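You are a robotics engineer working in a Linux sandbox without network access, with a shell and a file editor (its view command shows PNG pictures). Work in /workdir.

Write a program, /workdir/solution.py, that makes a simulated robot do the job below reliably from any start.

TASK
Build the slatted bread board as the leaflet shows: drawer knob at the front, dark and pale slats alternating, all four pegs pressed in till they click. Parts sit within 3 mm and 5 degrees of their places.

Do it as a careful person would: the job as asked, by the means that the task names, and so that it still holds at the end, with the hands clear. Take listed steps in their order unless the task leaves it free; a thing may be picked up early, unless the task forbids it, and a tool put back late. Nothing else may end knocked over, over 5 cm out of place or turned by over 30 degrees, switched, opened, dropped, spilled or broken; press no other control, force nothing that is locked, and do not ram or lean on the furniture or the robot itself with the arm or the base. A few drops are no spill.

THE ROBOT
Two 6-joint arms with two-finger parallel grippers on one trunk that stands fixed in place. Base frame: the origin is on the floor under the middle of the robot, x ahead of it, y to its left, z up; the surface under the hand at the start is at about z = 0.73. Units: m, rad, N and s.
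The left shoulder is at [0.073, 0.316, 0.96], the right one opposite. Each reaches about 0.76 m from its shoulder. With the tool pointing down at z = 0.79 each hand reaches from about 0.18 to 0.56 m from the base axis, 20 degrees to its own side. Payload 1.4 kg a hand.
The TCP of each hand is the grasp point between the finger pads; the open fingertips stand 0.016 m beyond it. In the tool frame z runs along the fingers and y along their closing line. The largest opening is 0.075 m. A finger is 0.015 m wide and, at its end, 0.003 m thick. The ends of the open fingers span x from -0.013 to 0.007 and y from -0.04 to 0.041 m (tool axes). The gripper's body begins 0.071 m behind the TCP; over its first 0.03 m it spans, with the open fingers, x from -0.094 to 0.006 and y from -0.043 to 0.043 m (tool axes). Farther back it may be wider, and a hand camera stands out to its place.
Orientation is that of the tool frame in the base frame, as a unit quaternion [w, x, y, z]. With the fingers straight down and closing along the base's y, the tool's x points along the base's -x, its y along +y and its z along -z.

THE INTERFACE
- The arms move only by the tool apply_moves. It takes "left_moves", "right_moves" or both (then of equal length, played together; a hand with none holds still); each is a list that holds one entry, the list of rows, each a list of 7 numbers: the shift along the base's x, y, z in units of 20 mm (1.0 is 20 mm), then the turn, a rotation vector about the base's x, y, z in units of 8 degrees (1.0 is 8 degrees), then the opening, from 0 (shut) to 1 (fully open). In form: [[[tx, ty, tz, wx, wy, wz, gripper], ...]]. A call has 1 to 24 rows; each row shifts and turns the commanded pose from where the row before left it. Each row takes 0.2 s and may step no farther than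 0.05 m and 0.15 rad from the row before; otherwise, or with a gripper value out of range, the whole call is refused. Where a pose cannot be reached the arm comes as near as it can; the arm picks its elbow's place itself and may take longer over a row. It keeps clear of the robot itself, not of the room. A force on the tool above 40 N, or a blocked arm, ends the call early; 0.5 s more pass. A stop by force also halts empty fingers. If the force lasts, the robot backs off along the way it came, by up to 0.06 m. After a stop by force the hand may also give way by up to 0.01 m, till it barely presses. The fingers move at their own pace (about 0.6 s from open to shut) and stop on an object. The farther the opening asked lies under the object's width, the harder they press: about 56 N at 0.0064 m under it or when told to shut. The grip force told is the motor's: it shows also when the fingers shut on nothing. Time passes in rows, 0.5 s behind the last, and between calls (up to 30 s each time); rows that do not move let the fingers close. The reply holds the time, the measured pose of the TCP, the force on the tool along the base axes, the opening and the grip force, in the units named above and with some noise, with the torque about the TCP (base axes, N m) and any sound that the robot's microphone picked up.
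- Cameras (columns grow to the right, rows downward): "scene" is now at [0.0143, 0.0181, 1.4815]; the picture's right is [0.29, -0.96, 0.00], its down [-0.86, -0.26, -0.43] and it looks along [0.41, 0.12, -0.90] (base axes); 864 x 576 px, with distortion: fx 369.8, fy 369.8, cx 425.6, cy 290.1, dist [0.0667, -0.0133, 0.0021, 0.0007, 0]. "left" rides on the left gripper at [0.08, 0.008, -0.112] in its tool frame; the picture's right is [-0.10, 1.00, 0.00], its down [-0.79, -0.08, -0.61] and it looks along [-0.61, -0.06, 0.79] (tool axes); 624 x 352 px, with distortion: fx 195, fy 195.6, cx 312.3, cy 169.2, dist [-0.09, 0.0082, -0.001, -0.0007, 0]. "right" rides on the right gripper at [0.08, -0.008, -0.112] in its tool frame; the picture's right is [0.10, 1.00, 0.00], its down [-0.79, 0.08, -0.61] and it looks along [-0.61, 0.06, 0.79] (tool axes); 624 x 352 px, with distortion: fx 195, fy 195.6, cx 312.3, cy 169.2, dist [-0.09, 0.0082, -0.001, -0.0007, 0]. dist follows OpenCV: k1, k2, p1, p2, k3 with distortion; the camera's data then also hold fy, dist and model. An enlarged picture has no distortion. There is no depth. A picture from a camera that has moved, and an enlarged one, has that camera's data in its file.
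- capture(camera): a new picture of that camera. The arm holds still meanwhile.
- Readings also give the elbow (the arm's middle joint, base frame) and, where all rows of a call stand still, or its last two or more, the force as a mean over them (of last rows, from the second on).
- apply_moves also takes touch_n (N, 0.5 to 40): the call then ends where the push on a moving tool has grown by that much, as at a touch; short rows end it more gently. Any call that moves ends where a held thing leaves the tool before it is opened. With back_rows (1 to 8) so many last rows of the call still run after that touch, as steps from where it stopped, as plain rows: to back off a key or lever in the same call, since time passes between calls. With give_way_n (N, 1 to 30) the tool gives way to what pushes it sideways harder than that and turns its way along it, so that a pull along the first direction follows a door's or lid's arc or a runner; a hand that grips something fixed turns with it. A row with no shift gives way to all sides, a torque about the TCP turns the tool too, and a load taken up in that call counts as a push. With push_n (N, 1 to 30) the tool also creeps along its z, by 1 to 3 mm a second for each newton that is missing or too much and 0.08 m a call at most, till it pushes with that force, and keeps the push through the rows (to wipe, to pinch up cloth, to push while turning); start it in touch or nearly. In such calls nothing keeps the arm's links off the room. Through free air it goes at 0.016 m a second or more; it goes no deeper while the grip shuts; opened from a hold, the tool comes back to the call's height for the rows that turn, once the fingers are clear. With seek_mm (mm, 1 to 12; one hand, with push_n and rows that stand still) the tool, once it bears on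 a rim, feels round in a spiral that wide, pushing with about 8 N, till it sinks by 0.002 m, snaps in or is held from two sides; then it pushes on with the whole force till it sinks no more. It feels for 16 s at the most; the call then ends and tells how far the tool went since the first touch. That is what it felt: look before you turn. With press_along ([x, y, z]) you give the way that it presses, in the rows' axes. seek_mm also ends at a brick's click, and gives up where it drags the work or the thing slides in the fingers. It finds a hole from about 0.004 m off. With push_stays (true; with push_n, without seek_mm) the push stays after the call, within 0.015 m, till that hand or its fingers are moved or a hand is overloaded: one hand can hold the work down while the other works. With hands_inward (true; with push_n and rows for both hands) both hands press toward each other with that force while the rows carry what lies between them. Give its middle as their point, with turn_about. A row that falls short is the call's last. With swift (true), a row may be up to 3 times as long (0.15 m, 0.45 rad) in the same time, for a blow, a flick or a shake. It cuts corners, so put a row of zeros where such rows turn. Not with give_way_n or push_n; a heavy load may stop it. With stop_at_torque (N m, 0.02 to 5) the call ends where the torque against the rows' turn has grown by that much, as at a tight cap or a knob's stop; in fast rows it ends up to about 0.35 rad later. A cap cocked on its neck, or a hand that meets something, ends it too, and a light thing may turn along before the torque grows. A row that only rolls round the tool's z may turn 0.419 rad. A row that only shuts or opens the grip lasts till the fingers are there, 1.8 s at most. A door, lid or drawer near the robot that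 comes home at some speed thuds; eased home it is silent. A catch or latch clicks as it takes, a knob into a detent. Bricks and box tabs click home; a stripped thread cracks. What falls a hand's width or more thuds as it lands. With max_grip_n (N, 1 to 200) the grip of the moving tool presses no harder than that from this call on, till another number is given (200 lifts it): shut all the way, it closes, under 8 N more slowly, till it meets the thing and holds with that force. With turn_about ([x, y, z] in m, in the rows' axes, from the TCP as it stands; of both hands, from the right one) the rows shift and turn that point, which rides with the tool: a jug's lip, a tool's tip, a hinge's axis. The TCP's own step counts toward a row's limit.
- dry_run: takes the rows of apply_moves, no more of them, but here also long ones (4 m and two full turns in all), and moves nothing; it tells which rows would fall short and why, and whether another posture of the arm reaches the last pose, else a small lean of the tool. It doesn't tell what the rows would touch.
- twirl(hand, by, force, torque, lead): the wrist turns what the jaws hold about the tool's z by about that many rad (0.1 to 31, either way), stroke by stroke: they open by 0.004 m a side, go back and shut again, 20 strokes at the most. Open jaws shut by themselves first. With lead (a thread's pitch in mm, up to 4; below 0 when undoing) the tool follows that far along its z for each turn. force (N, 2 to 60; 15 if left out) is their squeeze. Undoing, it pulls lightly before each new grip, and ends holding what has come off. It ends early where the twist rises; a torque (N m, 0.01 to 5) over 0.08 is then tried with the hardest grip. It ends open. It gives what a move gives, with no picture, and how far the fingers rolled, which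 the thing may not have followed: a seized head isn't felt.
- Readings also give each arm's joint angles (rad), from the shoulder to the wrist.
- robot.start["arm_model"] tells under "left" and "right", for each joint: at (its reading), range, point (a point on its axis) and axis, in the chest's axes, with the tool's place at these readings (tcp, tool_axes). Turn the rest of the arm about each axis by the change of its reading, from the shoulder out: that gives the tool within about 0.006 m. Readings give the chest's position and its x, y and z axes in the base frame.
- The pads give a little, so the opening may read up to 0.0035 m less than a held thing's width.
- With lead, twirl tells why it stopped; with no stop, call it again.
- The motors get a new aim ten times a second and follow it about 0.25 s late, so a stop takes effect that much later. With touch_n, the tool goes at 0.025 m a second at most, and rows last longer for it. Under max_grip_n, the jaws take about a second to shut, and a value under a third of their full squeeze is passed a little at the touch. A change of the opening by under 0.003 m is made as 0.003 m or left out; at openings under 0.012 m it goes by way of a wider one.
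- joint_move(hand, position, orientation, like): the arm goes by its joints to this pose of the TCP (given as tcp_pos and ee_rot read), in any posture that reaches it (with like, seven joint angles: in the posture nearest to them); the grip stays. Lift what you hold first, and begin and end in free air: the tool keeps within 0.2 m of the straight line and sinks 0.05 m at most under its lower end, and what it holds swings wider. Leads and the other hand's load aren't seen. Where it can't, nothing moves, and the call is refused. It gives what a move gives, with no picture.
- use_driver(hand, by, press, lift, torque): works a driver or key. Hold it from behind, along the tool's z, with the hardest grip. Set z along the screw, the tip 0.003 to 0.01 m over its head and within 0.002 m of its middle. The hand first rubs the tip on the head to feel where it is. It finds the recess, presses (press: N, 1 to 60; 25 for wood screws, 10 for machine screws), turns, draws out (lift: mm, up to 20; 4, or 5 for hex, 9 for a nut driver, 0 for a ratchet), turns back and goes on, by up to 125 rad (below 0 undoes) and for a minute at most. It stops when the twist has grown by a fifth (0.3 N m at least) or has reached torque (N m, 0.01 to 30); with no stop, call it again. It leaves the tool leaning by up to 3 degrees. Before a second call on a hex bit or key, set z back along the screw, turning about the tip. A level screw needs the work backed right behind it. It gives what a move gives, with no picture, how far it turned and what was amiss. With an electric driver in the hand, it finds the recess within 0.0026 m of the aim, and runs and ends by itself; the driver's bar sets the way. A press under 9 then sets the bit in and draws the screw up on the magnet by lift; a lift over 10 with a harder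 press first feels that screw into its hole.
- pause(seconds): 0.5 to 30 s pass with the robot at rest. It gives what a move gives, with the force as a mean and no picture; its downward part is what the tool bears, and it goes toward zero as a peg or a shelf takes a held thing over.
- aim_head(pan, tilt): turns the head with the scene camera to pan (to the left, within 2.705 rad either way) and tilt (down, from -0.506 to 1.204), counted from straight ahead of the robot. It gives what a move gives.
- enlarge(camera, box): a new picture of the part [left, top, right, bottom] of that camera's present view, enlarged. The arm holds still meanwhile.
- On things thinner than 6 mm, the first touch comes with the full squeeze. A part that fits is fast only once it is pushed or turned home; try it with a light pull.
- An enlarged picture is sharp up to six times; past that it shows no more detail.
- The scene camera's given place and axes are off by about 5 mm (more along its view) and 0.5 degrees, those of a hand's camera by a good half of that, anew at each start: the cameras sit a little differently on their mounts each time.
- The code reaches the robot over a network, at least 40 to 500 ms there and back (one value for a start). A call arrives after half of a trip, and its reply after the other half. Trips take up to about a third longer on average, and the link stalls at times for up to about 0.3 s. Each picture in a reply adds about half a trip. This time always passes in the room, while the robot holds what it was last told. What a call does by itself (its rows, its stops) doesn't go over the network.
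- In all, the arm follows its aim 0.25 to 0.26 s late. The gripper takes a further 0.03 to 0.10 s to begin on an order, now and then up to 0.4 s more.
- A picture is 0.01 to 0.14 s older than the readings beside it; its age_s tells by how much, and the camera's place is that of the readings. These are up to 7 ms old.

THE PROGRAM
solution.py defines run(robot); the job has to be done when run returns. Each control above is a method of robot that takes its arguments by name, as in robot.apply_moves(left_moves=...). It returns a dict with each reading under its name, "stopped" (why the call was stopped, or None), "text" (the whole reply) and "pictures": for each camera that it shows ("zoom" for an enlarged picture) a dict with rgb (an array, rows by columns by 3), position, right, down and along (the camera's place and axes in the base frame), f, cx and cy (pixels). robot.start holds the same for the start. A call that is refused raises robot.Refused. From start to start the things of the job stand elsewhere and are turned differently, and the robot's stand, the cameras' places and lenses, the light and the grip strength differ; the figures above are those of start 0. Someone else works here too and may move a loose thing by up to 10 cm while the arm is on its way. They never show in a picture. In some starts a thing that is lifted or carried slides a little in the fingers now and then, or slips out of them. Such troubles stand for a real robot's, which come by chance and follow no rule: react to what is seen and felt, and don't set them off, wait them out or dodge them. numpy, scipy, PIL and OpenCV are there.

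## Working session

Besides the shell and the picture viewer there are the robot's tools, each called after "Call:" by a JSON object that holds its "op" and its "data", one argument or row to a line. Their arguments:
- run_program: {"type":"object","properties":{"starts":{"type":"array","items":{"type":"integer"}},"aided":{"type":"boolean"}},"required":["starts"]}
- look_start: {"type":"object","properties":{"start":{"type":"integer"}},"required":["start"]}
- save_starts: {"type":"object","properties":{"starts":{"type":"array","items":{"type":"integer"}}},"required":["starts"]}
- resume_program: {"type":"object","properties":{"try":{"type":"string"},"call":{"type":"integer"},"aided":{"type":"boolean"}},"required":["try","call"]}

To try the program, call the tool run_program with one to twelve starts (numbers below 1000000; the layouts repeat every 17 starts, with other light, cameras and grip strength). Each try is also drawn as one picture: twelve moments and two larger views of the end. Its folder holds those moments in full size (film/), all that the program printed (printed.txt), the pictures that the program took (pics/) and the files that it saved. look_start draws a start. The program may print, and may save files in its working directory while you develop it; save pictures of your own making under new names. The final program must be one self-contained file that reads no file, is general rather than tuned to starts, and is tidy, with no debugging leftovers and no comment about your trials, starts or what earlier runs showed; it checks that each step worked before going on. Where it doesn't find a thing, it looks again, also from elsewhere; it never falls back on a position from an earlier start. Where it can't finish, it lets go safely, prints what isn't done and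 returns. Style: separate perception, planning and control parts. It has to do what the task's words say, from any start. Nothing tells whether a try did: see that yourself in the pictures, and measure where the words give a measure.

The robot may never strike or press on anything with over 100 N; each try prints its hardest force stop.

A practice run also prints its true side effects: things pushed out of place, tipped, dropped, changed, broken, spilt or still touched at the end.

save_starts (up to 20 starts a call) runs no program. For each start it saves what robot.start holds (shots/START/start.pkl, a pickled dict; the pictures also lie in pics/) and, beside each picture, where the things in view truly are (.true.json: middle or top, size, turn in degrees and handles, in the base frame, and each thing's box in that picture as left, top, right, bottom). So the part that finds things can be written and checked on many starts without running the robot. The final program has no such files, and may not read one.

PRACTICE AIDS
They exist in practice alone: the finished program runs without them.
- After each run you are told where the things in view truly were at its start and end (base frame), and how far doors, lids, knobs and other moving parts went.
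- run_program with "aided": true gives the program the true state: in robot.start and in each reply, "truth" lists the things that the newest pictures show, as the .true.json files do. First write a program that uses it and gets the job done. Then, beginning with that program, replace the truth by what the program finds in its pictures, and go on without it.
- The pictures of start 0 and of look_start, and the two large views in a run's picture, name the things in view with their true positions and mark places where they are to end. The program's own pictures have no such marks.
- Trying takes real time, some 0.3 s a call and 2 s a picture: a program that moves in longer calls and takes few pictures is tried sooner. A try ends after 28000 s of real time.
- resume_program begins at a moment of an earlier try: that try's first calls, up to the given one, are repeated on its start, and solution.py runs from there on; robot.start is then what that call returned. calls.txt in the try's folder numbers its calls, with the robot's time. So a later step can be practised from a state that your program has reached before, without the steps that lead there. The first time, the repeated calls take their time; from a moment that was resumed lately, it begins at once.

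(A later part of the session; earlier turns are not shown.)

```bash
cd /workdir && cat src/00_head.py src/10_shapes.py src/25_find.py
```

```text
"""Builds the slatted bread board with two arms.

Perception fits edge models of the kit to enlarged pictures, planning picks
reachable and collision-free grasps, control moves the soft arms in closed
loop, and the job at the end ties them together step by step.
"""
import itertools
import re
from collections import namedtuple

import cv2
import numpy as np
from scipy.ndimage import gaussian_filter1d
from scipy.spatial import ConvexHull

MM = 1e-3
DEG = np.pi / 180
TABLE_Z = 0.73
UP = np.array([0.0, 0.0, 1.0])


class Setback(Exception):
    """A step didn't go as planned."""


# ---------------------------------------------------------------------------
# Geometry
# ---------------------------------------------------------------------------

def rotation(vector):
    return cv2.Rodrigues(np.array(vector, float))[0]


def rotvec(R):
    return cv2.Rodrigues(np.ascontiguousarray(R[:3, :3]))[0].ravel()


def unit(v):
    v = np.asarray(v, float)
    return v / np.maximum(np.linalg.norm(v, axis=-1, keepdims=True), 1e-12)


def pose(position=(0, 0, 0), R=None):
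    T = np.eye(4)
    T[:3, 3] = position
    if R is not None:
        T[:3, :3] = R[:3, :3]
    return T


def flat_pose(x, y, z, yaw=0.0):
    return pose((x, y, z), rotation((0, 0, yaw)))


def turn(x=0.0, y=0.0, z=0.0):
    return pose(R=rotation((x, y, z)))


def inverse(T):
    return pose(-T[:3, :3].T @ T[:3, 3], T[:3, :3].T)


def carry(T, points):
    return np.asarray(points, float) @ T[:3, :3].T + T[:3, 3]


def nudge(six):
    return pose(six[:3], rotation(six[3:]))


def offset(A, B):
    """Shift and turn that lead from pose A to pose B, in A's axes."""
    D = inverse(A) @ B
    return np.r_[D[:3, 3], rotvec(D)]


def shifted(T, shift):
    return pose(shift) @ T


def yaw_of(T):
    return np.arctan2(T[1, 0] - T[0, 1], T[0, 0] + T[1, 1])


def angle_between(a, b):
    return np.arccos(np.clip(unit(a) @ unit(b), -1, 1))


def aligning(a, b):
    """The smallest rotation that takes direction a to direction b."""
    axis = np.cross(a, b)
    if np.linalg.norm(axis) < 1e-9:
        axis = np.cross(a, (0.6, 0.8, 0.1))
    return rotation(unit(axis) * angle_between(a, b))


def from_quaternion(q):
    w, v = q[0], np.array(q[1:], float)
    return rotation(unit(v) * 2 * np.arctan2(np.linalg.norm(v), w))


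def spread(shift, angle):
    """Standard deviations of a pose: mm and degrees, one or three of each."""
    return np.r_[np.broadcast_to(shift, 3) * MM, np.broadcast_to(angle, 3) * DEG]


# ---------------------------------------------------------------------------
# Shapes of the kit and of the gripper (mm; z up from the underside)
# ---------------------------------------------------------------------------

COLOURS = {
    "table": (185, 160, 115), "wood": (180, 122, 70), "mat": (108, 130, 158),
    "green": (66, 122, 85), "dark": (78, 52, 46), "pale": (218, 202, 165),
    "red": (172, 42, 38), "hole": (45, 28, 18), "brass": (160, 120, 35),
    "robot": (48, 48, 52), "paper": (215, 213, 210),
}


class Shape:
    """A union of convex solids, with the lines and circles that outline it."""

    def __init__(self):
        self.solids, self.pieces, self.lines, self.rings, self.tubes = [], [], [], [], []
        self.corners, self.blocks = np.zeros((0, 3)), np.zeros((0, 2, 3))

    def hull(self, points, colour):
        points = np.array(points, float) * MM
        planes = np.unique(ConvexHull(points).equations.round(7), axis=0)
        self.solids.append((planes, np.array(COLOURS[colour], float),
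                            points.min(0), points.max(0)))
        self.pieces.append(points)
        self.corners = np.vstack([self.corners, points])
        self.bounds = self.corners.min(0), self.corners.max(0)
        self.blocks = np.vstack([self.blocks, [[points.min(0), points.max(0)]]])
        return self

    def skin(self, step):
        """Points about step apart all over the surface."""
        points = []
        for piece in self.pieces:
            for a, b, c in piece[ConvexHull(piece).simplices]:
                n = int(np.linalg.norm([b - a, c - a, c - b], axis=1).max() / step * 1.5) + 1
                i, j = np.nonzero(np.add.outer(np.arange(n + 1), np.arange(n + 1)) <= n)
                points.append(a + np.outer(i, b - a) / n + np.outer(j, c - a) / n)
        points = np.vstack(points)
        first = np.unique(np.rint(points / step), axis=0, return_index=True)[1]
        return np.vstack([points[first]] + [p for p in self.pieces if len(p) <= 8])

    def box(self, xs, ys, zs, colour, outline=True):
        corners = np.array(list(itertools.product(xs, ys, zs)), float)
        if outline:
            self.lines += [(a * MM, b * MM) for a, b in itertools.combinations(corners, 2)
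                           if (a != b).sum() == 1]
        return self.hull(corners, colour)

    def rod(self, foot, top, radius, colour, bevel=0.0, outline=True):
        foot, top = np.array(foot, float), np.array(top, float)
        axis = unit(top - foot)
        across = aligning(UP, axis)[:, :2]
        angles = np.arange(16) * np.pi / 8
        circle = np.c_[np.cos(angles), np.sin(angles)] @ across.T * 1.01
        levels = [(foot, radius), (top - axis * bevel, radius), (top, radius - bevel)]
        if outline:
            self.rings += [(c * MM, across, r * MM) for c, r in levels[:2]]
            self.tubes.append((foot * MM, (top - axis * bevel) * MM, radius * MM))
        return self.hull(np.vstack([c + circle * r for c, r in levels]), colour)

    def hole(self, x, y, z, radius):
        self.rings.append((np.array([x, y, z]) * MM, np.eye(3)[:, :2], radius * MM))
        return self.rod((x, y, z - 1), (x, y, z + 0.02), radius, "hole", outline=False)


BASE_TOP, DOWEL_HEIGHT, RAIL_HEIGHT, KEEPER_HEIGHT = 14, 8, 34, 9
MAT_HEIGHT, HOLDER_HEIGHT = 8, 30
RAIL_X, HOLE_Y, BACK_Y = 88, 98, 102
NOTCH_PITCH, NOTCH_WIDTH, NOTCH_DEPTH, NOTCH_END = 26, 12.8, 12, -6.5
PEG_SHAFT, PEG_LENGTH = 50, 62
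RAIL_TOP = BASE_TOP + RAIL_HEIGHT
SLAT_Z, KEEPER_TOP = RAIL_TOP - NOTCH_DEPTH, RAIL_TOP + KEEPER_HEIGHT
PEG_Z = KEEPER_TOP - PEG_SHAFT


def base_shape():
    shape = Shape().box((-100, 100), (-110, 110), (2, BASE_TOP), "wood")
    for sx, sy in itertools.product((-1, 1), repeat=2):
        shape.hole(sx * RAIL_X, sy * HOLE_Y, BASE_TOP, 4.5)
    dowels = list(itertools.product((-RAIL_X, RAIL_X), (-65, 65))) + [(-50, BACK_Y), (50, BACK_Y)]
    for x, y in dowels:
        shape.rod((x, y, BASE_TOP), (x, y, BASE_TOP + DOWEL_HEIGHT), 4, "pale", bevel=1)
    return shape


def rail_shape():
    """The notches open toward +x."""
    floor = RAIL_HEIGHT - NOTCH_DEPTH
    shape = Shape().box((-12, 12), (-110, 110), (0, floor), "wood")
    shape.box((-12, NOTCH_END), (-110, 110), (floor, RAIL_HEIGHT), "wood")
    walls = [k * NOTCH_PITCH + s * NOTCH_WIDTH / 2 for k in range(-3, 4) for s in (-1, 1)]
    for ys in np.reshape([-110] + walls + [110], (-1, 2)):
        shape.box((NOTCH_END, 12), ys, (floor, RAIL_HEIGHT), "wood")
    return shape.hole(0, -HOLE_Y, RAIL_HEIGHT, 4.5).hole(0, HOLE_Y, RAIL_HEIGHT, 4.5)


def drawer_shape():
    """The origin is that of the drawer's place on the base; the knob points to -y."""
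    shape = Shape().box((-74.5, 74.5), (-115.5, -110), (0, 34), "green")
    shape.box((-74.4, 74.4), (-110, 93), (0, 1.5), "green", outline=False)
    for xs, ys in (((-74.4, -73), (-110, 93)), ((73, 74.4), (-110, 93)),
                   ((-74.4, 74.4), (91.6, 93)), ((-74.4, 74.4), (-110, -107))):
        shape.box(xs, ys, (1.5, 17.5), "green", outline=False)
    for x, y, z in ((74.4, 93, 17.5), (73, 91.6, 1.5)):
        path = np.array([(-x, -106, z), (-x, y, z), (x, y, z), (x, -106, z)]) * MM
        shape.lines += list(zip(path, path[1:]))
    shape.rod((0, -115.5, 16), (0, -122, 16), 3, "brass", outline=False)
    return shape.rod((0, -122, 16), (0, -130, 16), 7, "brass", bevel=1.5)


def keeper_shape():
    shape = Shape().box((-12, 12), (-110, 110), (0, KEEPER_HEIGHT), "dark")
    return shape.hole(0, -HOLE_Y, KEEPER_HEIGHT, 4.5).hole(0, HOLE_Y, KEEPER_HEIGHT, 4.5)


def peg_shape():
    """The origin is at the tip."""
    shape = Shape().rod((0, 0, PEG_SHAFT), (0, 0, 0), 4, "red", bevel=1.5)
    return shape.rod((0, 0, PEG_SHAFT), (0, 0, PEG_LENGTH), 8, "red", bevel=1.5)


def holder_shape(with_peg=False):
    shape = peg_shape() if with_peg else Shape()
    return shape.rod((0, 0, 0), (0, 0, HOLDER_HEIGHT), 10, "pale").hole(0, 0, HOLDER_HEIGHT, 4.5)


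def slat_shape(colour):
    return Shape().box((-6, 6), (-94, 94), (0, 12), colour)


SHAPES = {
    "base": base_shape(),
    "rail": rail_shape(),
    "back": Shape().box((-8, 8), (-75.5, 75.5), (0, RAIL_HEIGHT), "wood"),
    "drawer": drawer_shape(),
    "dark": slat_shape("dark"),
    "pale": slat_shape("pale"),
    "keeper": keeper_shape(),
    "peg": peg_shape(),
    "mat": Shape().box((-165, 165), (-160, 160), (0, MAT_HEIGHT), "mat"),
    "holder": holder_shape(),
    "full holder": holder_shape(with_peg=True),
}
ROUND = ("peg", "holder", "full holder")


def finger_shape(side):
    """A finger in the tool's axes, with its pad on y = 0."""
    def level(z, far, thick):
        return np.array([(x, side * y, z) for x in (far, 6.5) for y in (0, thick)], float)

    levels = [level(15.5, -5.3, 2.5), level(-11.5, -28.7, 7.6), level(-53, -72, 24.5),
              level(-68, -94, 24.5)]
    shape = Shape()
    for lower, upper in zip(levels, levels[1:]):
        shape.hull(np.vstack([lower, upper]), "robot")
    tip, knee, shin = (points * MM for points in levels[:3])
    shape.lines = [(tip[0], knee[0]), (tip[0], tip[2]), (tip[2], tip[3]), (tip[3], knee[3]),
                   (knee[3], shin[3])]
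    return shape


def palm_shape():
    shape = Shape().box((-94, 8), (-45, 45), (-75, -60), "robot", outline=False)
    shape.box((-80, -8), (-55, 55), (-103, -70), "robot", outline=False)
    return shape.rod((-44, 0, -100), (-44, 0, -250), 34, "robot", outline=False)


FINGERS = {side: finger_shape(side) for side in (-1, 1)}
PALM = palm_shape()
CAMERA_ARM = Shape().box((0, 106), (-22, 22), (-135, -98), "robot")


# ---------------------------------------------------------------------------
# Perception: finding the parts in the scene camera's pictures
# ---------------------------------------------------------------------------

def hues(rgb):
    """Log brightness, red against blue, and green against both."""
    log = np.log(np.asarray(rgb, np.float32) + 8)
    r, g, b = log[..., 0], log[..., 1], log[..., 2]
    return np.stack([(r + g + b) / 3, r - b, g - (r + b) / 2], -1)


def ramp(x, low, high):
    return np.clip((x - low) / (high - low), 0, 1)


def likeness(colour, hue):
    """How like a material each pixel is; hue is taken relative to the mats' hue."""
    light, red, green = np.moveaxis(hue, -1, 0)
    plain = ramp(np.abs(green - 0.03), 0.17, 0.09)
    return {
        "mat": lambda: ramp(red, 0.25, 0.12) * ramp(light, -0.9, -0.55) * plain,
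        "wood": lambda: ramp(red, 0.7, 0.88) * ramp(light, -0.9, -0.3) * plain,
        "pale": lambda: ramp(np.abs(red - 0.42), 0.22, 0.1) * ramp(light, 0.05, 0.45) * plain,
        "dark": lambda: (ramp(red, 0.28, 0.42) * ramp(light, -0.05, -0.25)
                         * ramp(np.abs(green + 0.1), 0.15, 0.07)),
        "green": lambda: ramp(green, 0.12, 0.2),
        "red": lambda: ramp(green, -0.2, -0.3) * ramp(red, 0.7, 0.95),
    }[colour]()


class PlanView:
    """Pictures of one camera, laid flat onto level planes over the table."""

    CELL = 2 * MM

    def __init__(self, views, low, high):
        self.views, self.low = views, np.array(low, float)
        self.eye = views[0].frame.T[:3, 3]
        xs, ys = (np.arange(a, b, self.CELL) for a, b in zip(low, high))
        self.xy = np.stack(np.meshgrid(xs, ys, indexing="ij"), -1)
        hue = self.hue(TABLE_Z)
        lit = hue[hue[..., 0] > 4.3]
        self.mat_hue = np.median(lit[lit[:, 1] < np.percentile(lit[:, 1], 3) + 0.1], axis=0)

    def hue(self, z):
        points = np.dstack([self.xy, np.full(self.xy.shape[:2], z)])
        rgb = np.zeros(points.shape, np.float32)
        for view in self.views:
            rgb = np.where(view.shows(points, 0)[..., None], view.sample(view.project(points)[0]), rgb)
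        return hues(rgb)

    def uncovered(self, z, known, grounds=()):
        """Where on the plane at z none of the known bodies shows, and no rim of the grounds."""
        def outline(body, corners):
            rays = carry(body.T, corners) - self.eye
            flat = self.eye[:2] + rays[:, :2] * (z - self.eye[2]) / np.minimum(rays[:, 2:], -0.05)
            return cv2.convexHull(np.rint((flat - self.low) / self.CELL).astype(np.int32)[:, ::-1].copy())

        mask = np.zeros(self.xy.shape[:2], np.uint8)
        for body in known:
            for corners in body.shape.pieces:
                cv2.fillConvexPoly(mask, outline(body, corners), 1)
        for body in grounds:
            top = body.shape.pieces[0][1::2]
            cv2.polylines(mask, [outline(body, corners) for corners in (top, *body.shape.pieces)], True, 1, 3)
        return cv2.dilate(mask, np.ones((3, 3))) == 0

    def map(self, colour, z, known):
        """Likeness to a colour on the plane at z, without what the known bodies explain."""
        return (likeness(colour, self.hue(z) - self.mat_hue) * self.uncovered(z, known)).astype(np.float32)

    def clutter(self, z, known):
        """Patches between edges that the known bodies don't explain; wood on wood shows by these alone."""
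        grounds = [body for body in known if body.kind in ("mat", "base")]
        steepness = np.linalg.norm(np.gradient(self.hue(z), axis=(0, 1)), axis=(0, 3))
        edges = ramp(steepness, 0.05, 0.11) * self.uncovered(z, [b for b in known if b not in grounds], grounds)
        return cv2.morphologyEx(edges.astype(np.float32), cv2.MORPH_CLOSE,
                                cv2.getStructuringElement(cv2.MORPH_ELLIPSE, (9, 9)))

    def matches(self, picture, inside, size, yaws, count):
        """The best places (x, y, yaw) of a figure; inside(x, y, margin) draws it in mm."""
        steps = np.arange(-size, size + 1, self.CELL / MM)
        x, y = np.meshgrid(steps, steps, indexing="ij")
        best, best_yaw = np.full(picture.shape, -1.0), np.zeros(picture.shape)
        for yaw in yaws:
            u, v = x * np.cos(yaw) + y * np.sin(yaw), y * np.cos(yaw) - x * np.sin(yaw)
            core, rim = inside(u, v, 0), inside(u, v, 9) & ~inside(u, v, 2)
            kernel = (core / core.sum() - 0.8 * rim / rim.sum()).astype(np.float32)
            score = cv2.filter2D(picture, -1, kernel, borderType=cv2.BORDER_CONSTANT)
            best_yaw[score > best] = yaw
            best = np.maximum(best, score)
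        found = []
        for _ in range(count):
            cell = np.unravel_index(best.argmax(), best.shape)
            if best[cell] < 0.15:
                break
            middle, yaw = self.xy[cell], best_yaw[cell]
            found.append((*middle, yaw))
            dx, dy = np.moveaxis((self.xy - middle) / MM, -1, 0)
            best[inside(dx * np.cos(yaw) + dy * np.sin(yaw),
                        dy * np.cos(yaw) - dx * np.sin(yaw), 3)] = -1
        return found


def rectangle(half_x, half_y, middle_y=0):
    return lambda x, y, m: (np.abs(x) <= half_x + m) & (np.abs(y - middle_y) <= half_y + m)


def disc(radius):
    return lambda x, y, m: np.hypot(x, y) <= radius + m


def peg_figure(x, y, margin):
    """A lying peg, seen about its middle, with the head toward +y."""
    return rectangle(4, 31)(x, y, margin) | rectangle(8, 6, 25)(x, y, margin)


def lying_peg(x, y, z, yaw):
    """The pose of a peg that lies on its head's rim and its tip, given its middle."""
    return (flat_pose(x, y, z + 6.3 * MM, yaw) @ turn(x=-85.3 * DEG)
            @ pose((0, 0, -PEG_LENGTH / 2 * MM)))


Figure = namedtuple("Figure", "colour inside middle height yaws quarters")
ANY_YAW = range(0, 180, 3)
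FIGURES = {
    "mat": Figure("mat", rectangle(165, 160), 0, MAT_HEIGHT, range(-30, 31, 3), (0,)),
    "base": Figure("wood", rectangle(100, 110), 0, BASE_TOP, ANY_YAW, (0, 1, 2, 3)),
    "drawer": Figure("green", rectangle(74, 103), -11, 16, ANY_YAW, (0, 2)),
    "rail": Figure("wood", rectangle(12, 110), 0, 28, ANY_YAW, (0, 2)),
    "back": Figure("wood", rectangle(8, 75), 0, 26, ANY_YAW, (0,)),
    "keeper": Figure("dark", rectangle(12, 110), 0, 7, ANY_YAW, (0,)),
    "dark": Figure("dark", rectangle(6, 94), 0, 9, ANY_YAW, (0,)),
    "pale": Figure("pale", rectangle(6, 94), 0, 12, ANY_YAW, (0,)),
    "full holder": Figure("red", disc(9), 0, 54, (0,), (0,)),
    "holder": Figure("pale", disc(10), 0, 28, (0,), (0,)),
    "peg": Figure("red", peg_figure, 0, 6, range(0, 360, 10), (0, 2)),
}
KIT = {"base": 1, "drawer": 1, "rail": 2, "back": 1, "keeper": 2, "dark": 4, "pale": 3, "peg": 4}
TIPPED = {"rail": (0, 90, -90), "back": (0, 90)}
RACKED, RACK_Z = ("keeper", "dark", "pale"), TABLE_Z + 16 * MM


def on_rack(body):
    return body.kind in RACKED and abs(body.T[2, 3] - RACK_Z) < 2 * MM


def leeway(body, shift, angle):
    """The spread of a body's pose if it may only slide and turn on what it rests on."""
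    if body.kind == "peg" and abs(body.T[2, 2]) < 0.5:
        return spread((shift, 0.2, shift), (0.3, 3 * angle, 0.01))
    if body.kind in ROUND:
        angle = 0.01
    upward = np.abs(body.T[2, :3]) > 0.7
    return spread(np.where(upward, 0.05, shift), np.where(upward, angle, 0.02))


def footprint_has(body, xy, margin=0.0):
    low, high = body.shape.bounds
    local = (np.asarray(xy)[..., :2] - body.T[:2, 3]) @ body.T[:2, :2]
    return ((local > low[:2] - margin) & (local < high[:2] + margin)).all(-1)


def ground_z(bodies, xy):
    """The height of the table, mat or base at a place."""
    tops = [b.corners[:8, 2].max() for b in bodies
            if b.kind in ("mat", "base") and footprint_has(b, xy)]
    return max(tops + [TABLE_Z])


def heights(bodies, xy):
    """The height of the highest thing at each of some places."""
    above = np.r_[xy.mean(0), TABLE_Z + 50]
    rays = np.c_[xy, np.full(len(xy), TABLE_Z)] - above
    return above[2] + cast(above, rays, bodies)[0] * rays[:, 2]


def resting(bodies, kind, x, y, yaw, roll=0.0):
    """The pose in which a part, rolled about its length, comes to lie on what is there."""
    corners = carry(turn(y=roll), SHAPES[kind].corners)
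    low, high = corners.min(0), corners.max(0)
    across, along = np.meshgrid(np.linspace(-0.45, 0.45, 3) * (high - low)[0],
                                np.linspace(-0.49, 0.49, 61) * (high - low)[1])
    xy = np.c_[across.ravel(), along.ravel()] @ rotation(UP * yaw)[:2, :2].T + (x, y)
    under = heights(bodies, xy).reshape(along.shape).max(1)
    slopes = np.linspace(-0.4, 0.4, 161)
    levels = (under - slopes[:, None] * along[:, 0]).max(1)
    k = np.argmin(levels + 1e-3 * np.abs(slopes))
    return (flat_pose(x, y, levels[k], yaw) @ turn(x=np.arctan(slopes[k]))
            @ pose((-(low[0] + high[0]) / 2, -(low[1] + high[1]) / 2, -low[2])) @ turn(y=roll))


class Finder:
    """Proposes poses from colour and keeps those that the edges bear out."""

    def __init__(self, plan, bodies, racks=()):
        self.plan, self.bodies, self.racks = plan, bodies, list(racks)
        self.decoys = []  # finds that the hands have shown to be false

    def find(self, kind, count, least=0.55):
        """Adds up to count more bodies of a kind; gives the new ones."""
        if count <= 0:
            return []
        figure = FIGURES[kind]
        explained = [b for b in self.bodies if b.kind not in ("mat", "robot")
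                     and (b.kind != "base" or figure.colour == "wood")]
        explained += self.decoys + self.racks * (figure.colour == "pale")
        plane = TABLE_Z + (figure.height + (0 if kind in ("mat", "base") else MAT_HEIGHT)) * MM
        picture = self.plan.map(figure.colour, plane, explained)
        size = int(np.linalg.norm(np.ptp(SHAPES[kind].corners, axis=0)) / MM / 4) * 2 + 14
        yaws, found = np.array(figure.yaws) * DEG, []
        for x, y, yaw in self.plan.matches(picture, figure.inside, size, yaws, 2 * count + 3):
            found += self.try_poses(kind, self.guesses(kind, plane, x, y, yaw), least)
            if len(found) == count:
                break
        return found

    def find_near(self, lost, least=0.6):
        """Looks round the place where a part was last known to be."""
        kind, (x, y, _), yaw = lost.kind, lost.centre, yaw_of(lost.T)
        if kind == "peg":
            return []
        under = self.bodies + self.racks
        for step in (0, 1):
            poses = []
            for across, along, swing in itertools.product(range(-step, step + 1), repeat=3):
                xy = (x, y) + rotation(UP * yaw)[:2, :2] @ (across * 16 * MM, along * 16 * MM)
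                poses += [resting(under, kind, *xy, yaw + swing * 8 * DEG, roll * DEG)
                          for roll in TIPPED.get(kind, (0,))]
            found = self.try_poses(kind, poses + [lost.T], least + 0.12 * (1 - step))
            if found:
                return found
        return []

    def try_poses(self, kind, poses, least):
        """Adds a body at the pose that is borne out best, if that is good enough."""
        trials = [Body(kind, T) for T in poses]
        if not trials:
            return []
        shares = [self.settle(body) for body in trials]
        best = np.argmax([s + 0.1 * on_rack(b) - 0.25 * (s > 0.3 and self.unsound(b))
                          for s, b in zip(shares, trials)])
        body, share = trials[best], shares[best]
        if 0.3 < share < 0.8 and kind in KIT and kind != "base":
            share = self.try_tilted(body, share)
        if share < least or self.clashes(body, self.decoys):
            return []
        self.bodies.append(body)
        return [body]

    def on_base(self, xy):
        return any(b.kind == "base" and footprint_has(b, xy, 10 * MM) for b in self.bodies)

    def guesses(self, kind, plane, x, y, yaw):
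        figure, eye = FIGURES[kind], self.plan.eye
        levels = [TABLE_Z if kind in ("mat", "base") else ground_z(self.bodies, (x, y))]
        if kind in RACKED and abs(levels[0] - TABLE_Z - MAT_HEIGHT * MM) < MM:
            levels.append(RACK_Z)
        if kind == "peg":
            levels += [TABLE_Z + z * MM for z in (RAIL_TOP, KEEPER_TOP) if self.on_base((x, y))]
        elif kind in ROUND and self.on_base((x, y)):
            return
        for z, quarter in itertools.product(levels, figure.quarters):
            xy = eye[:2] + ((x, y) - eye[:2]) * (z + figure.height * MM - eye[2]) / (plane - eye[2])
            heading = yaw + quarter * np.pi / 2
            yield (lying_peg(*xy, z, heading) if kind == "peg"
                   else flat_pose(*xy, z, heading) @ pose((0, -figure.middle * MM, 0)))
        if kind in TIPPED or kind == "drawer" or (kind in RACKED and self.racks):
            rolls = TIPPED.get(kind, (0,)) if self.racks else (0,)
            for quarter, roll in itertools.product(figure.quarters, rolls):
                xy = x, y
                for _ in range(3):
                    T = resting(self.bodies + self.racks, kind, *xy, yaw + quarter * np.pi / 2, roll * DEG)
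                    z = T[2, 3] + figure.height * MM
                    xy = eye[:2] + ((x, y) - eye[:2]) * (z - eye[2]) / (plane - eye[2])
                yield T

    def fit(self, body, freedom):
        return Fit(self.plan.views, self.bodies + [body], {body: freedom}, [body])

    def settle(self, body):
        """Fits a body from a rough pose; gives the share of its edges that is borne out."""
        fit = self.fit(body, leeway(body, 5, 2)).search(14 * MM, 600)
        share, count = fit.refine(5 * MM, 3 * MM, 1.9 * MM).support()
        return share if count > 15 else 0.0

    def unsound(self, body):
        """Whether a part would hover over, or reach into, what is under it."""
        if body.kind not in KIT or body.kind in ("base", "peg") or (on_rack(body) and not self.racks):
            return False
        T, under = body.T, [b for b in self.bodies + self.racks if b is not body]
        poses = (resting(under, body.kind, *body.centre[:2] + aside, np.arctan2(-T[0, 1], T[1, 1]),
                         np.arctan2(-T[2, 0], T[2, 2]))
                 for aside in np.array([(0, 0), (4, 4), (4, -4), (-4, 4), (-4, -4)]) * MM)
        return all(np.abs(body.corners - carry(P, body.shape.corners))[:, 2].max() > 4 * MM for P in poses)

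    def try_tilted(self, body, share):
        """A part may rest with one end on something."""
        fit = self.fit(body, spread(4, (2.5, 2.5, 0.01) if body.kind == "peg" else (2.5, 1.5, 2)))
        tilted = fit.refine(6 * MM, 4 * MM, 3 * MM, 1.9 * MM).support()[0]
        if tilted < share + (0.25 if self.unsound(body) else 0.12):
            fit.undo()
            return share
        return tilted

    def clashes(self, body, more=()):
        """Whether a body's axis runs inside another one, so that it is a double."""
        low, high = body.shape.bounds
        along = np.eye(3)[np.argmax(high - low)] * (high - low).max()
        axis = carry(body.T, (low + high) / 2 + np.linspace(-0.4, 0.4, 9)[:, None] * along)
        for other in [*self.bodies, *self.racks, *more]:
            if other.kind not in ("mat", "base", "robot", "drawer") or other.kind == body.kind:
                local = carry(inverse(other.T), axis)[:, None]
                blocks = other.shape.blocks if other.kind == "rack" else np.array([other.shape.bounds])
                if ((local > blocks[:, 0]) & (local < blocks[:, 1])).all(2).any(1).sum() > 4:
                    return True
        return False

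    def lacks(self, kind):
        """How many of a kind are still to be found; each peg has a holder."""
        return KIT.get(kind, KIT["peg"]) - sum(b.kind == kind for b in self.bodies)

    def replace(self, body, least):
        """Swaps a doubtful body for one that is borne out well; tells if there is such a one."""
        self.bodies.remove(body)
        found = self.find(body.kind, 1, least)
        self.bodies += [] if found else [body]
        return bool(found)

    def restore(self, body):
        if not self.clashes(body):
            self.bodies.append(body)

    def find_kit(self):
        """Looks for every part that isn't known."""
        for kind in list(KIT)[1:-1]:
            self.find(kind, self.lacks(kind))
        if self.lacks("peg"):
            empty = [b for b in self.bodies if b.kind == "holder" and not self.has_peg(b)]
            self.bodies[:] = [b for b in self.bodies if b not in empty]
            for full in self.find("full holder", self.lacks("peg"), 0.6):
                self.bodies.remove(full)
                self.bodies += [Body("holder", full.T), Body("peg", full.T)]
            for holder in empty:
                if self.lacks("holder"):
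                    self.restore(holder)
            self.find("holder", self.lacks("holder"))
            self.find("peg", self.lacks("peg"))

    def has_peg(self, holder):
        return any(b.kind == "peg" and np.linalg.norm(b.T[:3, 3] - holder.T[:3, 3]) < 5 * MM
                   for b in self.bodies)
```

```bash
cd /workdir && cat src/20_fit.py src/27_table.py src/30_arm.py
```

```text
# ---------------------------------------------------------------------------
# Perception: fitting edge models to pictures
# ---------------------------------------------------------------------------

class Frame:
    """A pose that rides on a parent frame, or on the room if it has none."""

    def __init__(self, local, parent=None):
        self.local, self.parent = local.copy(), parent

    @property
    def T(self):
        return self.local if self.parent is None else self.parent.T @ self.local

    def put(self, T):
        self.local = T.copy() if self.parent is None else inverse(self.parent.T) @ T

    def ride_on(self, parent):
        T = self.T
        self.parent = parent
        self.put(T)

    def chain(self):
        return [self] + (self.parent.chain() if self.parent else [])


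PROBE_GRID = np.array(list(itertools.product((0, 0.5, 1), np.linspace(0, 1, 7), (0, 1))))


class Body(Frame):
    """A thing with a shape. Only a trusted body serves to find other things' places."""

    def __init__(self, kind, local, parent=None, shape=None, trusted=True):
        super().__init__(local, parent)
        self.kind, self.trusted, self.misses = kind, trusted, 0
        self.shape = shape or SHAPES[kind]

    @property
    def corners(self):
        return carry(self.T, self.shape.corners)

    @property
    def probes(self):
        """A coarse grid of points through the body."""
        low, high = self.shape.bounds
        return carry(self.T, low + (high - low) * PROBE_GRID)

    @property
    def centre(self):
        return carry(self.T, np.mean(self.shape.bounds, 0))


def camera_pose(picture):
    u, _, vt = np.linalg.svd(np.c_[picture["right"], picture["down"], picture["along"]])
    return pose(picture["position"], u @ vt)


class View:
    """An undistorted picture and the frame of the camera that took it."""

    def __init__(self, picture, frame):
        self.frame, self.rgb = frame, picture["rgb"]
        self.image = cv2.GaussianBlur(self.rgb.astype(np.float32), (0, 0), 0.7)
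        self.f = float(picture["f"])
        self.middle = np.array([picture["cx"], picture["cy"]], float)
        self.size = np.array(self.rgb.shape[1::-1])

    def project(self, points):
        local = carry(inverse(self.frame.T), points)
        depth = local[..., 2]
        return local[..., :2] / np.maximum(depth, 1e-3)[..., None] * self.f + self.middle, depth

    def shows(self, points, margin=3):
        uv, depth = self.project(points)
        return (depth > 0.02) & ((uv > margin) & (uv < self.size - 1 - margin)).all(-1)

    def rays(self, uv):
        """Directions through pixels, scaled to unit depth."""
        return np.c_[(uv - self.middle) / self.f, np.ones(len(uv))] @ self.frame.T[:3, :3].T

    def sample(self, uv):
        uv = uv.astype(np.float32)
        return cv2.remap(self.image, uv[..., 0], uv[..., 1], cv2.INTER_LINEAR,
                         borderMode=cv2.BORDER_REPLICATE)


def cast(origin, rays, bodies):
    """Depth, shaded colour and body number (-1: table) that each ray meets first."""
    depth = np.where(rays[:, 2] < -1e-3, (TABLE_Z - origin[2]) / np.minimum(rays[:, 2], -1e-3), 9.0)
    colour = np.tile(np.array(COLOURS["table"], float), (len(rays), 1))
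    owner = np.full(len(rays), -1)
    for number, body in enumerate(bodies):
        T = body.T
        start, local = (origin - T[:3, 3]) @ T[:3, :3], rays @ T[:3, :3]
        reciprocal = 1 / np.where(np.abs(local) < 1e-9, 1e-9, local)

        def through(low, high, among):
            a, b = (low - start) * reciprocal[among], (high - start) * reciprocal[among]
            enter, leave = np.minimum(a, b).max(1), np.maximum(a, b).min(1)
            return among[(enter <= leave) & (leave > 0) & (enter < depth[among])]

        near = through(*body.shape.bounds, np.arange(len(rays)))
        for planes, albedo, low, high in body.shape.solids if len(near) else ():
            some = through(low, high, near)
            if not len(some):
                continue
            slope = local[some] @ planes[:, :3].T
            slope[np.abs(slope) < 1e-9] = 1e-9
            t = -(planes[:, :3] @ start + planes[:, 3]) / slope
            entries = np.where(slope < 0, t, -np.inf)
            enter, leave = entries.max(1), np.where(slope > 0, t, np.inf).min(1)
            hit = (enter <= leave) & (enter > 0) & (enter < depth[some])
            rise = planes[entries.argmax(1)[hit], :3] @ T[2, :3]
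            some = some[hit]
            depth[some], owner[some] = enter[hit], number
            colour[some] = albedo * (0.62 + 0.38 * rise)[:, None]
    return depth, colour, owner


def outline_points(view, body, gap):
    """Points about gap pixels apart on all edges of a body, with tangents, in its frame."""
    shape, to_camera = body.shape, inverse(view.frame.T) @ body.T
    eye = inverse(to_camera)[:3, 3]
    lines = list(shape.lines)
    for foot, top, radius in shape.tubes:
        axis = unit(top - foot)
        toward = (eye - foot) - axis * ((eye - foot) @ axis)
        sine = radius / max(np.linalg.norm(toward), 1e-6)
        for side in (-1, 1) if sine < 0.9 else ():
            out = unit(toward) * sine + side * np.sqrt(1 - sine ** 2) * np.cross(axis, unit(toward))
            lines.append((foot + out * radius, top + out * radius))
    points, tangents = [], []
    if lines:
        ends = np.array(lines)
        seen = carry(to_camera, ends)
        scale = view.f / np.maximum(seen[..., 2].mean(1), 0.08)
        along = ends[:, 1] - ends[:, 0]
        counts = np.clip(np.linalg.norm(along, axis=1) * scale / gap, 1, 60).astype(int)
        line = np.repeat(np.arange(len(lines)), counts)
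        part = (np.concatenate([np.arange(n) for n in counts]) + 0.5) / counts[line]
        points.append(ends[line, 0] + part[:, None] * along[line])
        tangents.append(unit(along)[line])
    for centre, across, radius in shape.rings:
        size = radius * view.f / max(carry(to_camera, centre)[2], 0.05)
        if size > 2.5:
            count = int(np.clip(9 * size / gap, 8, 28))
            a = np.arange(count) * 2 * np.pi / count
            points.append(centre + radius * np.c_[np.cos(a), np.sin(a)] @ across.T)
            tangents.append(np.c_[-np.sin(a), np.cos(a)] @ across.T)
    if not points:
        return np.zeros((0, 3)), np.zeros((0, 3))
    return np.vstack(points), np.vstack(tangents)


CONTRAST = np.array([[0.33, 0.34, 0.33], [1.1, 0.0, -1.1], [-0.8, 1.6, -0.8]])
RECESS_SHADE = 0.3


class Edges:
    """The model edges that a view should show, and how strong an edge the
    picture has at each distance up to reach pixels from them."""

    def __init__(self, view, bodies, measured, reach, gap):
        self.view, self.reach, self.bodies = view, reach, bodies
        local, heading, world, ahead, owner = [], [], [], [], []
        for body in measured:
            points, tangents = outline_points(view, body, gap)
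            local.append(points)
            heading.append(tangents)
            world.append(carry(body.T, points))
            ahead.append(carry(body.T, points + 1e-4 * tangents))
            owner.append(np.full(len(points), bodies.index(body)))
        local, heading, world, ahead, owner = map(np.concatenate, (local, heading, world, ahead, owner))
        uv, depth = view.project(world)
        along = view.project(ahead)[0] - uv
        steep = np.linalg.norm(along, axis=1) < 0.25e-4 * view.f / np.maximum(depth, 1e-3)
        keep = view.shows(world) & ~steep
        local, heading, owner, uv, depth = (x[keep] for x in (local, heading, owner, uv, depth))
        normal = unit(along[keep]) @ np.array([[0.0, 1.0], [-1.0, 0.0]])

        sides = np.vstack([uv + k * normal for k in (-2.2, -0.5, 0.5, 2.2)])
        met, colour, met_owner = cast(view.frame.T[:3, 3], view.rays(sides), bodies)
        met, met_owner = met.reshape(4, -1), met_owner.reshape(4, -1)
        shade = np.log(colour + 12).reshape(4, -1, 3) @ CONTRAST.T
        built = np.array([b.kind != "mat" for b in bodies] + [False])[met_owner]
        shade[..., 0] -= RECESS_SHADE * (built & (met > depth + 5 * MM))
        step, wide_step = shade[2] - shade[1], shade[3] - shade[0]
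        slack = 0.7 * MM + 3 * depth / view.f
        on_it = ((met_owner[1:3] == owner) & (np.abs(met[1:3] - depth) < 3 * slack)).any(0)
        hiding = np.array([b.kind == "robot" for b in bodies] + [False])[met_owner].any(0)
        keep = (on_it & (met[1:3].min(0) > depth - 3 * slack) & ~hiding
                & (np.linalg.norm(step, axis=1) > 0.1)
                & (np.linalg.norm(wide_step - step, axis=1) < 0.6 * np.linalg.norm(step, axis=1)))
        self.local, self.heading, self.owner = local[keep], heading[keep], owner[keep]
        self.uv, self.normal, self.depth = uv[keep], normal[keep], depth[keep]
        self.noise = np.hypot(0.5, 0.2 * MM * view.f / self.depth)
        self.strength = self._profiles(step[keep])

    def _profiles(self, step):
        if not len(step):
            return np.zeros((0, 2 * self.reach + 1))
        distances = np.arange(-self.reach - 3, self.reach + 4)
        rgb = self.view.sample(self.uv[:, None] + distances[:, None] * self.normal[:, None])
        change = np.gradient(rgb, axis=1) / (gaussian_filter1d(rgb, 4, axis=1) + 12) @ CONTRAST.T
        wanted = unit(step * (0.7, 1, 1))
        agreeing = np.einsum("ntc,nc->nt", change, wanted)
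        purity = agreeing / (np.linalg.norm(change, axis=2) + 1e-6)
        size = np.minimum(np.linalg.norm(step, axis=1), 0.8)[:, None]
        strength = np.maximum(agreeing, 0) * np.clip(purity / 0.6, 0, 1) / (0.2 * size)
        return strength[:, 3:-3]

    def peaks(self, count=4):
        """Distances and weights of the strongest edges across each model point."""
        s = self.strength
        before, here, after = s[:, :-2], s[:, 1:-1], s[:, 2:]
        height = np.where((here > before) & (here >= after) & (here > 0.15), here, 0)
        best = np.argsort(-height, axis=1)[:, :count]
        before, here, after, height = (np.take_along_axis(x, best, 1)
                                       for x in (before, here, after, height))
        fine = 0.5 * (after - before) / np.maximum(2 * here - before - after, 1e-6)
        return best + 1 - self.reach + np.clip(fine, -0.5, 0.5), np.tanh(1.5 * height)

    def linearise(self, frames):
        """How far the points have moved across their edges, and the derivative by the frames."""
        poses = np.array([b.T for b in self.bodies])[self.owner]
        world = np.einsum("nij,nj->ni", poses[:, :3, :3], self.local) + poses[:, :3, 3]
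        uv, depth = self.view.project(world)
        moved = ((uv - self.uv) * self.normal).sum(1)
        slope = np.c_[self.normal * self.view.f, -((uv - self.view.middle) * self.normal).sum(1)]
        slope = (slope / np.maximum(depth, 0.02)[:, None]) @ self.view.frame.T[:3, :3].T
        jacobian = np.zeros((len(world), 6 * len(frames)))
        for k, frame in enumerate(frames):
            sign = np.array([frame in b.chain() for b in self.bodies], float)[self.owner]
            sign -= frame in self.view.frame.chain()
            some = np.flatnonzero(sign)
            T, pull = frame.T, slope[some] * sign[some, None]
            jacobian[some, 6 * k:6 * k + 3] = pull @ T[:3, :3]
            jacobian[some, 6 * k + 3:6 * k + 6] = np.cross(world[some] - T[:3, 3], pull) @ T[:3, :3]
        return moved, jacobian


class Fit:
    """Moves the free frames till the bodies' edges lie on those of the pictures.

    free maps each frame to the spread of its present pose, which is its prior.
    """

    def __init__(self, views, bodies, free, measured=None):
        self.views, self.bodies, self.frames = views, list(bodies), list(free)
        self.measured = list(measured or [b for b in bodies if b.trusted])
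        self.priors = [f.local.copy() for f in self.frames]
        self.sigma = np.concatenate([free[f] for f in self.frames] or [[]])
        self.covariance = np.diag(self.sigma ** 2)
        self.edges = []

    def measure(self, reach, gap):
        """reach is the search distance in metres at the depth of the measured bodies."""
        self.edges = []
        for view in self.views:
            shown = [b for b in self.measured if view.shows(b.probes).any()]
            if shown:
                depth = max(np.median([view.project(b.centre)[1] for b in shown]), 0.1)
                pixels = int(np.clip(reach * view.f / depth, 5, 70))
                self.edges.append(Edges(view, self.bodies, shown, pixels, gap))

    def apply(self, change):
        for frame, six in zip(self.frames, change.reshape(-1, 6)):
            frame.local = frame.local @ nudge(six)

    def strayed(self):
        return np.concatenate([offset(p, f.local) for p, f in zip(self.priors, self.frames)])

    def undo(self):
        for frame, prior in zip(self.frames, self.priors):
            frame.local = prior.copy()

    def search(self, reach, tries=1500):
        """Tries poses drawn from the priors, narrowing down on the best."""
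        self.measure(reach, 16)
        random = np.random.default_rng(0)
        jacobians = [e.linearise(self.frames)[1].astype(np.float32) for e in self.edges]
        start = self.strayed()
        draws = random.normal(size=(tries, len(self.sigma))) * self.sigma - start
        draws[0] = 0
        for blur in (0.12, 0.07, 0.04, 0.02):
            score = -0.5 * (((draws + start) / self.sigma) ** 2).sum(1)
            for e, jacobian in zip(self.edges, jacobians):
                width = max(blur * e.reach, 1.0)
                soft = gaussian_filter1d(np.tanh(1.5 * e.strength), width, axis=1, mode="constant")
                soft = np.pad(np.tanh(soft * (0.6 + 0.8 * width)), ((0, 0), (1, 1)))
                at = np.rint(jacobian @ draws.T.astype(np.float32)).astype(int) + e.reach + 1
                score += np.take_along_axis(soft, np.clip(at, 0, 2 * e.reach + 2), 1).sum(0)
            best = draws[np.argsort(-score)[:tries // 40]]
            parents = best[random.integers(len(best), size=(3, tries))]
            draws = (parents[0] + 0.5 * (parents[1] - parents[2])
                     + random.normal(size=draws.shape) * self.sigma * blur)
            draws[:len(best)] = best
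        self.apply(best[0])
        return self

    def refine(self, *reaches):
        for reach in reaches:
            self.measure(reach, 7 if reach < 2 * MM else 12)
            peaks = [e.peaks() for e in self.edges]
            for narrowing in (0.6, 0.45, 0.3, 0.2, 0.12, 0.08):
                normal = np.diag(self.sigma ** -2.0)
                pull = -self.strayed() / self.sigma ** 2
                for e, (distance, weight) in zip(self.edges, peaks):
                    moved, jacobian = e.linearise(self.frames)
                    width = np.maximum(narrowing * e.reach, 1.6 * e.noise)[:, None]
                    miss = distance - moved[:, None]
                    like = weight * np.exp(-0.5 * (miss / width) ** 2)
                    total = like.sum(1)
                    miss = (like * miss).sum(1) / np.maximum(total, 1e-9)
                    weighted = jacobian.T * (total / (total + 0.25) / (2.5 * e.noise) ** 2)
                    normal += weighted @ jacobian
                    pull += weighted @ miss
                self.covariance = np.linalg.inv(normal)
                self.apply(self.covariance @ pull)
        return self

    def support(self, chosen=lambda edges: edges.owner >= 0):
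        """The share of the visible edge points that the pictures bear out, and their count."""
        good = count = 0
        for e in self.edges:
            distance, weight = e.peaks()
            miss = np.abs(distance - e.linearise([])[0][:, None])
            found = ((miss < 2.2 * e.noise[:, None]) & (weight > 0.3)).any(1)[chosen(e)]
            good, count = good + found.sum(), count + len(found)
        return good / max(count, 1), count

    def quality(self, part):
        """The support for one part; a bar's ends have to be right as well as its sides."""
        share, count = self.support()
        if part.kind not in ("base", "peg"):
            axis = 0 if part.kind == "drawer" else 1
            end = part.shape.bounds[1][axis] - 20 * MM
            ends, seen = self.support(
                lambda e: (np.abs(e.local[:, axis]) > end) & (np.abs(e.heading[:, axis]) < 0.7))
            share = min(share, ends + 0.15) if seen > 2 else share
        return share if count >= 10 else 0.0


class Table:
    """What is known to be on the table."""

    CELL = 4 * MM

    def __init__(self):
        self.bodies, self.racks, self.lost, self.base = [], [], [], None
        self.area = np.array([0.12, -0.75]), np.array([0.8, 0.8])
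        self.fence = -0.45, 1.0, 0.7  # to the right, to the left and ahead

    def of_kind(self, *kinds):
        return [b for b in self.bodies if b.kind in kinds]

    def loose(self, *kinds):
        return [b for b in self.of_kind(*kinds) if b.parent is None]

    def nearest(self, kind, point):
        return min(self.of_kind(kind), key=lambda b: np.linalg.norm(b.centre - point))

    def board(self):
        return [b for b in self.bodies if self.base in b.chain()]

    def is_astray(self, part):
        """Whether a part lies loose on the board."""
        return part.parent is None and footprint_has(self.base, part.centre, 10 * MM)

    def obstacles(self):
        return self.bodies + self.racks

    def bound(self):
        """Keeps the work over the mats and the kit: a wall or the leaflet may stand beyond them."""
        mats = np.vstack([mat.corners for mat in self.of_kind("mat")])[:, :2]
        things = np.vstack([body.corners for body in self.bodies])[:, :2]
        self.area = mats.min(0) - (0.08, 0.1), mats.max(0) + (0.08, 0.1)
        low = np.minimum(mats.min(0) - 0.09, things.min(0) - 0.04)
        high = np.maximum(mats.max(0) + (0.1, 0.15), things.max(0) + 0.04)
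        self.fence = min(low[1], -0.42), max(high[1], 0.6), high[0]

    def add_racks(self):
        """Slats and keeper strips lie across two bars each."""
        for kinds in (("dark", "pale"), ("keeper",)):
            parts = [b for b in self.of_kind(*kinds) if on_rack(b)]
            if not parts:
                continue
            heading = np.median([(yaw_of(b.T) + np.pi / 2) % np.pi - np.pi / 2 for b in parts])
            across, along = (np.array([b.T[:2, 3] for b in parts]) @ rotation(UP * heading)[:2, :2]).T
            shape = Shape()
            for y in np.median(along) / MM + np.array([-60, 60]):
                shape.box((across.min() / MM - 24, across.max() / MM + 24), (y - 5, y + 5), (-8, 0), "pale")
            self.racks.append(Body("rack", flat_pose(0, 0, RACK_Z, heading), shape=shape))

    def cells(self, xy):
        low, high = self.area
        return tuple(np.moveaxis(np.rint((np.clip(xy, low, high) - low) / self.CELL).astype(int), -1, 0))

    def floor_plan(self, part):
        """The height of what a part could be put on, and where something else is in the way."""
        size = np.array(self.cells(self.area[1])) + 1
        levels, blocked = np.full(size, TABLE_Z, np.float32), np.ones(size, np.uint8)

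        def draw(picture, points, value):
            outline = np.array(self.cells(points[:, :2]), np.int32).T[:, ::-1].copy()
            cv2.fillConvexPoly(picture, cv2.convexHull(outline), float(value))

        mats = np.vstack([mat.corners for mat in self.of_kind("mat")])
        for shift in (-0.02, 0.0):
            draw(blocked, mats + (shift, 0, 0), 0)
        for body in self.obstacles():
            for k, piece in enumerate(body.shape.pieces if body is not part else ()):
                points = carry(body.T, piece)
                if body.kind in ("mat", "base") and k == 0:
                    draw(levels, points, points[:, 2].max())
                elif np.ptp(piece[:, 2]) > 1.2 * MM:
                    draw(blocked, points, 1)
        return levels, blocked > 0


# ---------------------------------------------------------------------------
# The arms: kinematics, and what the readings miss
# ---------------------------------------------------------------------------

class Kinematics:
    """An arm of swing, three pitch joints, side tilt and roll, in its own joint angles."""

    JOINTS = (0, 1, 3, 4, 5, 6)
    INWARD_SWING = 1.145  # rad; beyond it the arm would meet the trunk
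    STIFFNESS = np.array([300.0, 450, 300, 12, 12, 10])  # N m/rad

    def __init__(self, model, chest):
        points = carry(chest, model["point"])[list(self.JOINTS)]
        axes = (np.array(model["axis"]) @ chest[:3, :3].T)[list(self.JOINTS)]
        tool = chest @ pose(model["tcp"], np.array(model["tool_axes"]).T)
        wrist = points[5] + axes[5] * ((points[4] - points[5]) @ axes[5])
        self.foot = np.r_[points[0, :2], points[1, 2]]
        self.links = np.linalg.norm(np.diff([self.foot, *points[1:4], wrist], axis=0), axis=1)
        self.wrist = carry(inverse(tool), wrist)
        q = self.joints(tool)
        own_axes = [UP] + [rotation(UP * q[0])[:, 1]] * 3
        own_axes += [rotation(UP * q[0]) @ rotation((0, q[1:4].sum(), 0))[:, 0], tool[:3, 2]]
        sign = np.sign((axes * own_axes).sum(1))
        travel = (np.array(model["range"]) - np.array(model["at"])[:, None])[list(self.JOINTS)]
        self.low, self.high = np.sort(q[:, None] + sign[:, None] * travel, axis=1).T
        if self.foot[1] > 0:
            self.low[0] = max(self.low[0], -self.INWARD_SWING)
        else:
            self.high[0] = min(self.high[0], self.INWARD_SWING)

    def forward(self, q):
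        T = pose(self.foot) @ turn(z=q[0]) @ pose((self.links[0], 0, 0))
        for angle, length in zip(q[1:4], self.links[1:]):
            T = T @ turn(y=angle) @ pose((0, 0, length))
        return T @ turn(x=q[4]) @ turn(z=q[5]) @ pose(-self.wrist)

    def joints(self, T):
        """Joint angles for any number of tool poses; out of reach, the elbow's is negative."""
        R = T[..., :3, :3]
        x, y, z = np.moveaxis(R @ self.wrist + T[..., :3, 3] - self.foot, -1, 0)
        swing = np.arctan2(y, x)
        c, s = np.cos(swing)[..., None], np.sin(swing)[..., None]
        out, side = c * R[..., 0, :] + s * R[..., 1, :], c * R[..., 1, :] - s * R[..., 0, :]
        pitch = np.arctan2(out[..., 2], R[..., 2, 2]) % (2 * np.pi)
        shoulder, upper, fore, hand = self.links
        r, z = np.hypot(x, y) - shoulder - hand * np.sin(pitch), z - hand * np.cos(pitch)
        cosine = (r * r + z * z - upper ** 2 - fore ** 2) / (2 * upper * fore)
        elbow = np.arccos(np.clip(cosine, -1, 1))
        lean = np.arctan2(r, z) - np.arctan2(fore * np.sin(elbow), upper + fore * np.cos(elbow))
        return np.stack([swing, lean, elbow - np.maximum(cosine - 1, 0), pitch - lean - elbow,
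                         -np.arcsin(np.clip(side[..., 2], -1, 1)),
                         np.arctan2(side[..., 0], side[..., 1])], -1)

    def jacobian(self, T, point):
        """How a point of the tool shifts and the tool turns, in the room's axes, for a radian of each joint."""
        q = self.joints(T)
        here, moved = self.forward(q), [self.forward(q + 1e-3 * e) for e in np.eye(6)]
        return np.array([np.r_[carry(M, point) - carry(here, point), rotvec(M @ inverse(here))]
                         for M in moved]).T / 1e-3

    def wrench(self, T, aim, point):
        """The force and torque at a point of the tool, if it is held back at pose T on its way to an aim."""
        return np.linalg.solve(self.jacobian(T, point).T, self.STIFFNESS * (self.joints(aim) - self.joints(T)))

    def aim_for(self, T, wrench, point):
        """The aim with which the tool, held back at pose T, exerts a force and torque at a point of it."""
        q = self.joints(T)
        give = wrench @ self.jacobian(T, point) / self.STIFFNESS
        return self.forward(q + give) @ inverse(self.forward(q)) @ T


class Calibration:
    """A Kalman filter for the joints' offsets and the arm's place in the room.

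    It turns the pose that the motors read into the true one and back.
    """

    PIVOT = pose((0.38, 0.0, 0.8))
    DRIFT = np.r_[np.full(6, 0.06 * DEG), spread(0.9, 0.12)]

    def __init__(self, kinematics):
        self.kinematics, self.state = kinematics, np.zeros(12)
        self.covariance = np.diag(np.r_[np.array([1, 1.2, 1, 3, 1.3, 3]) * DEG, spread(14, 0.6)] ** 2)
        usual = pose(kinematics.foot * (1, 0.5, 0) + (0.3, 0, 0.82)) @ turn(y=np.pi)
        self.update(usual, usual, np.diag(spread(6, 100) ** 2))

    def stand(self, state):
        return self.PIVOT @ nudge(state[6:]) @ inverse(self.PIVOT)

    def true(self, reading, state=None):
        state = self.state if state is None else state
        q = self.kinematics.joints(reading)
        rest = inverse(self.kinematics.forward(q)) @ reading
        return self.stand(state) @ self.kinematics.forward(q + state[:6]) @ rest

    def reading(self, true):
        T = inverse(self.stand(self.state)) @ true
        q = self.kinematics.joints(T)
        return self.kinematics.forward(q - self.state[:6]) @ inverse(self.kinematics.forward(q)) @ T

    def room(self, true):
        """How far, in rad, true poses are from a joint stop, or a stretched or folded arm."""
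        kinematics = self.kinematics
        q = kinematics.joints(inverse(self.stand(self.state)) @ true) - self.state[:6]
        to_stops = np.minimum(q - kinematics.low, kinematics.high - q).min(-1)
        to_stretched, to_folded = 0.3 * (q[..., 2] - 0.42), 2.74 - q[..., 2] - 0.25 * np.maximum(q[..., 3], 0)
        return np.minimum(to_stops, np.minimum(to_stretched, to_folded))

    def slope(self, reading):
        T = self.true(reading)
        return np.array([offset(T, self.true(reading, self.state + 1e-3 * e)) / 1e-3
                         for e in np.eye(12)]).T

    def doubt(self, reading):
        H = self.slope(reading)
        return np.sqrt(np.diag(H @ self.covariance @ H.T))

    def loosen(self, amount):
        self.covariance = self.covariance + np.diag(self.DRIFT ** 2) * amount

    def drift(self, before, after):
        """The model holds less well the farther the arm has gone."""
        way = offset(before, after)
        self.loosen(min(np.linalg.norm(way[:3]) / 0.2 + np.linalg.norm(way[3:]) / 1.0 + 0.05, 2.0))

    def update(self, reading, seen, covariance):
        H = self.slope(reading)
        gain = self.covariance @ H.T @ np.linalg.inv(H @ self.covariance @ H.T + covariance)
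        self.state = self.state + gain @ offset(self.true(reading), seen)
        self.covariance = self.covariance - gain @ H @ self.covariance
```

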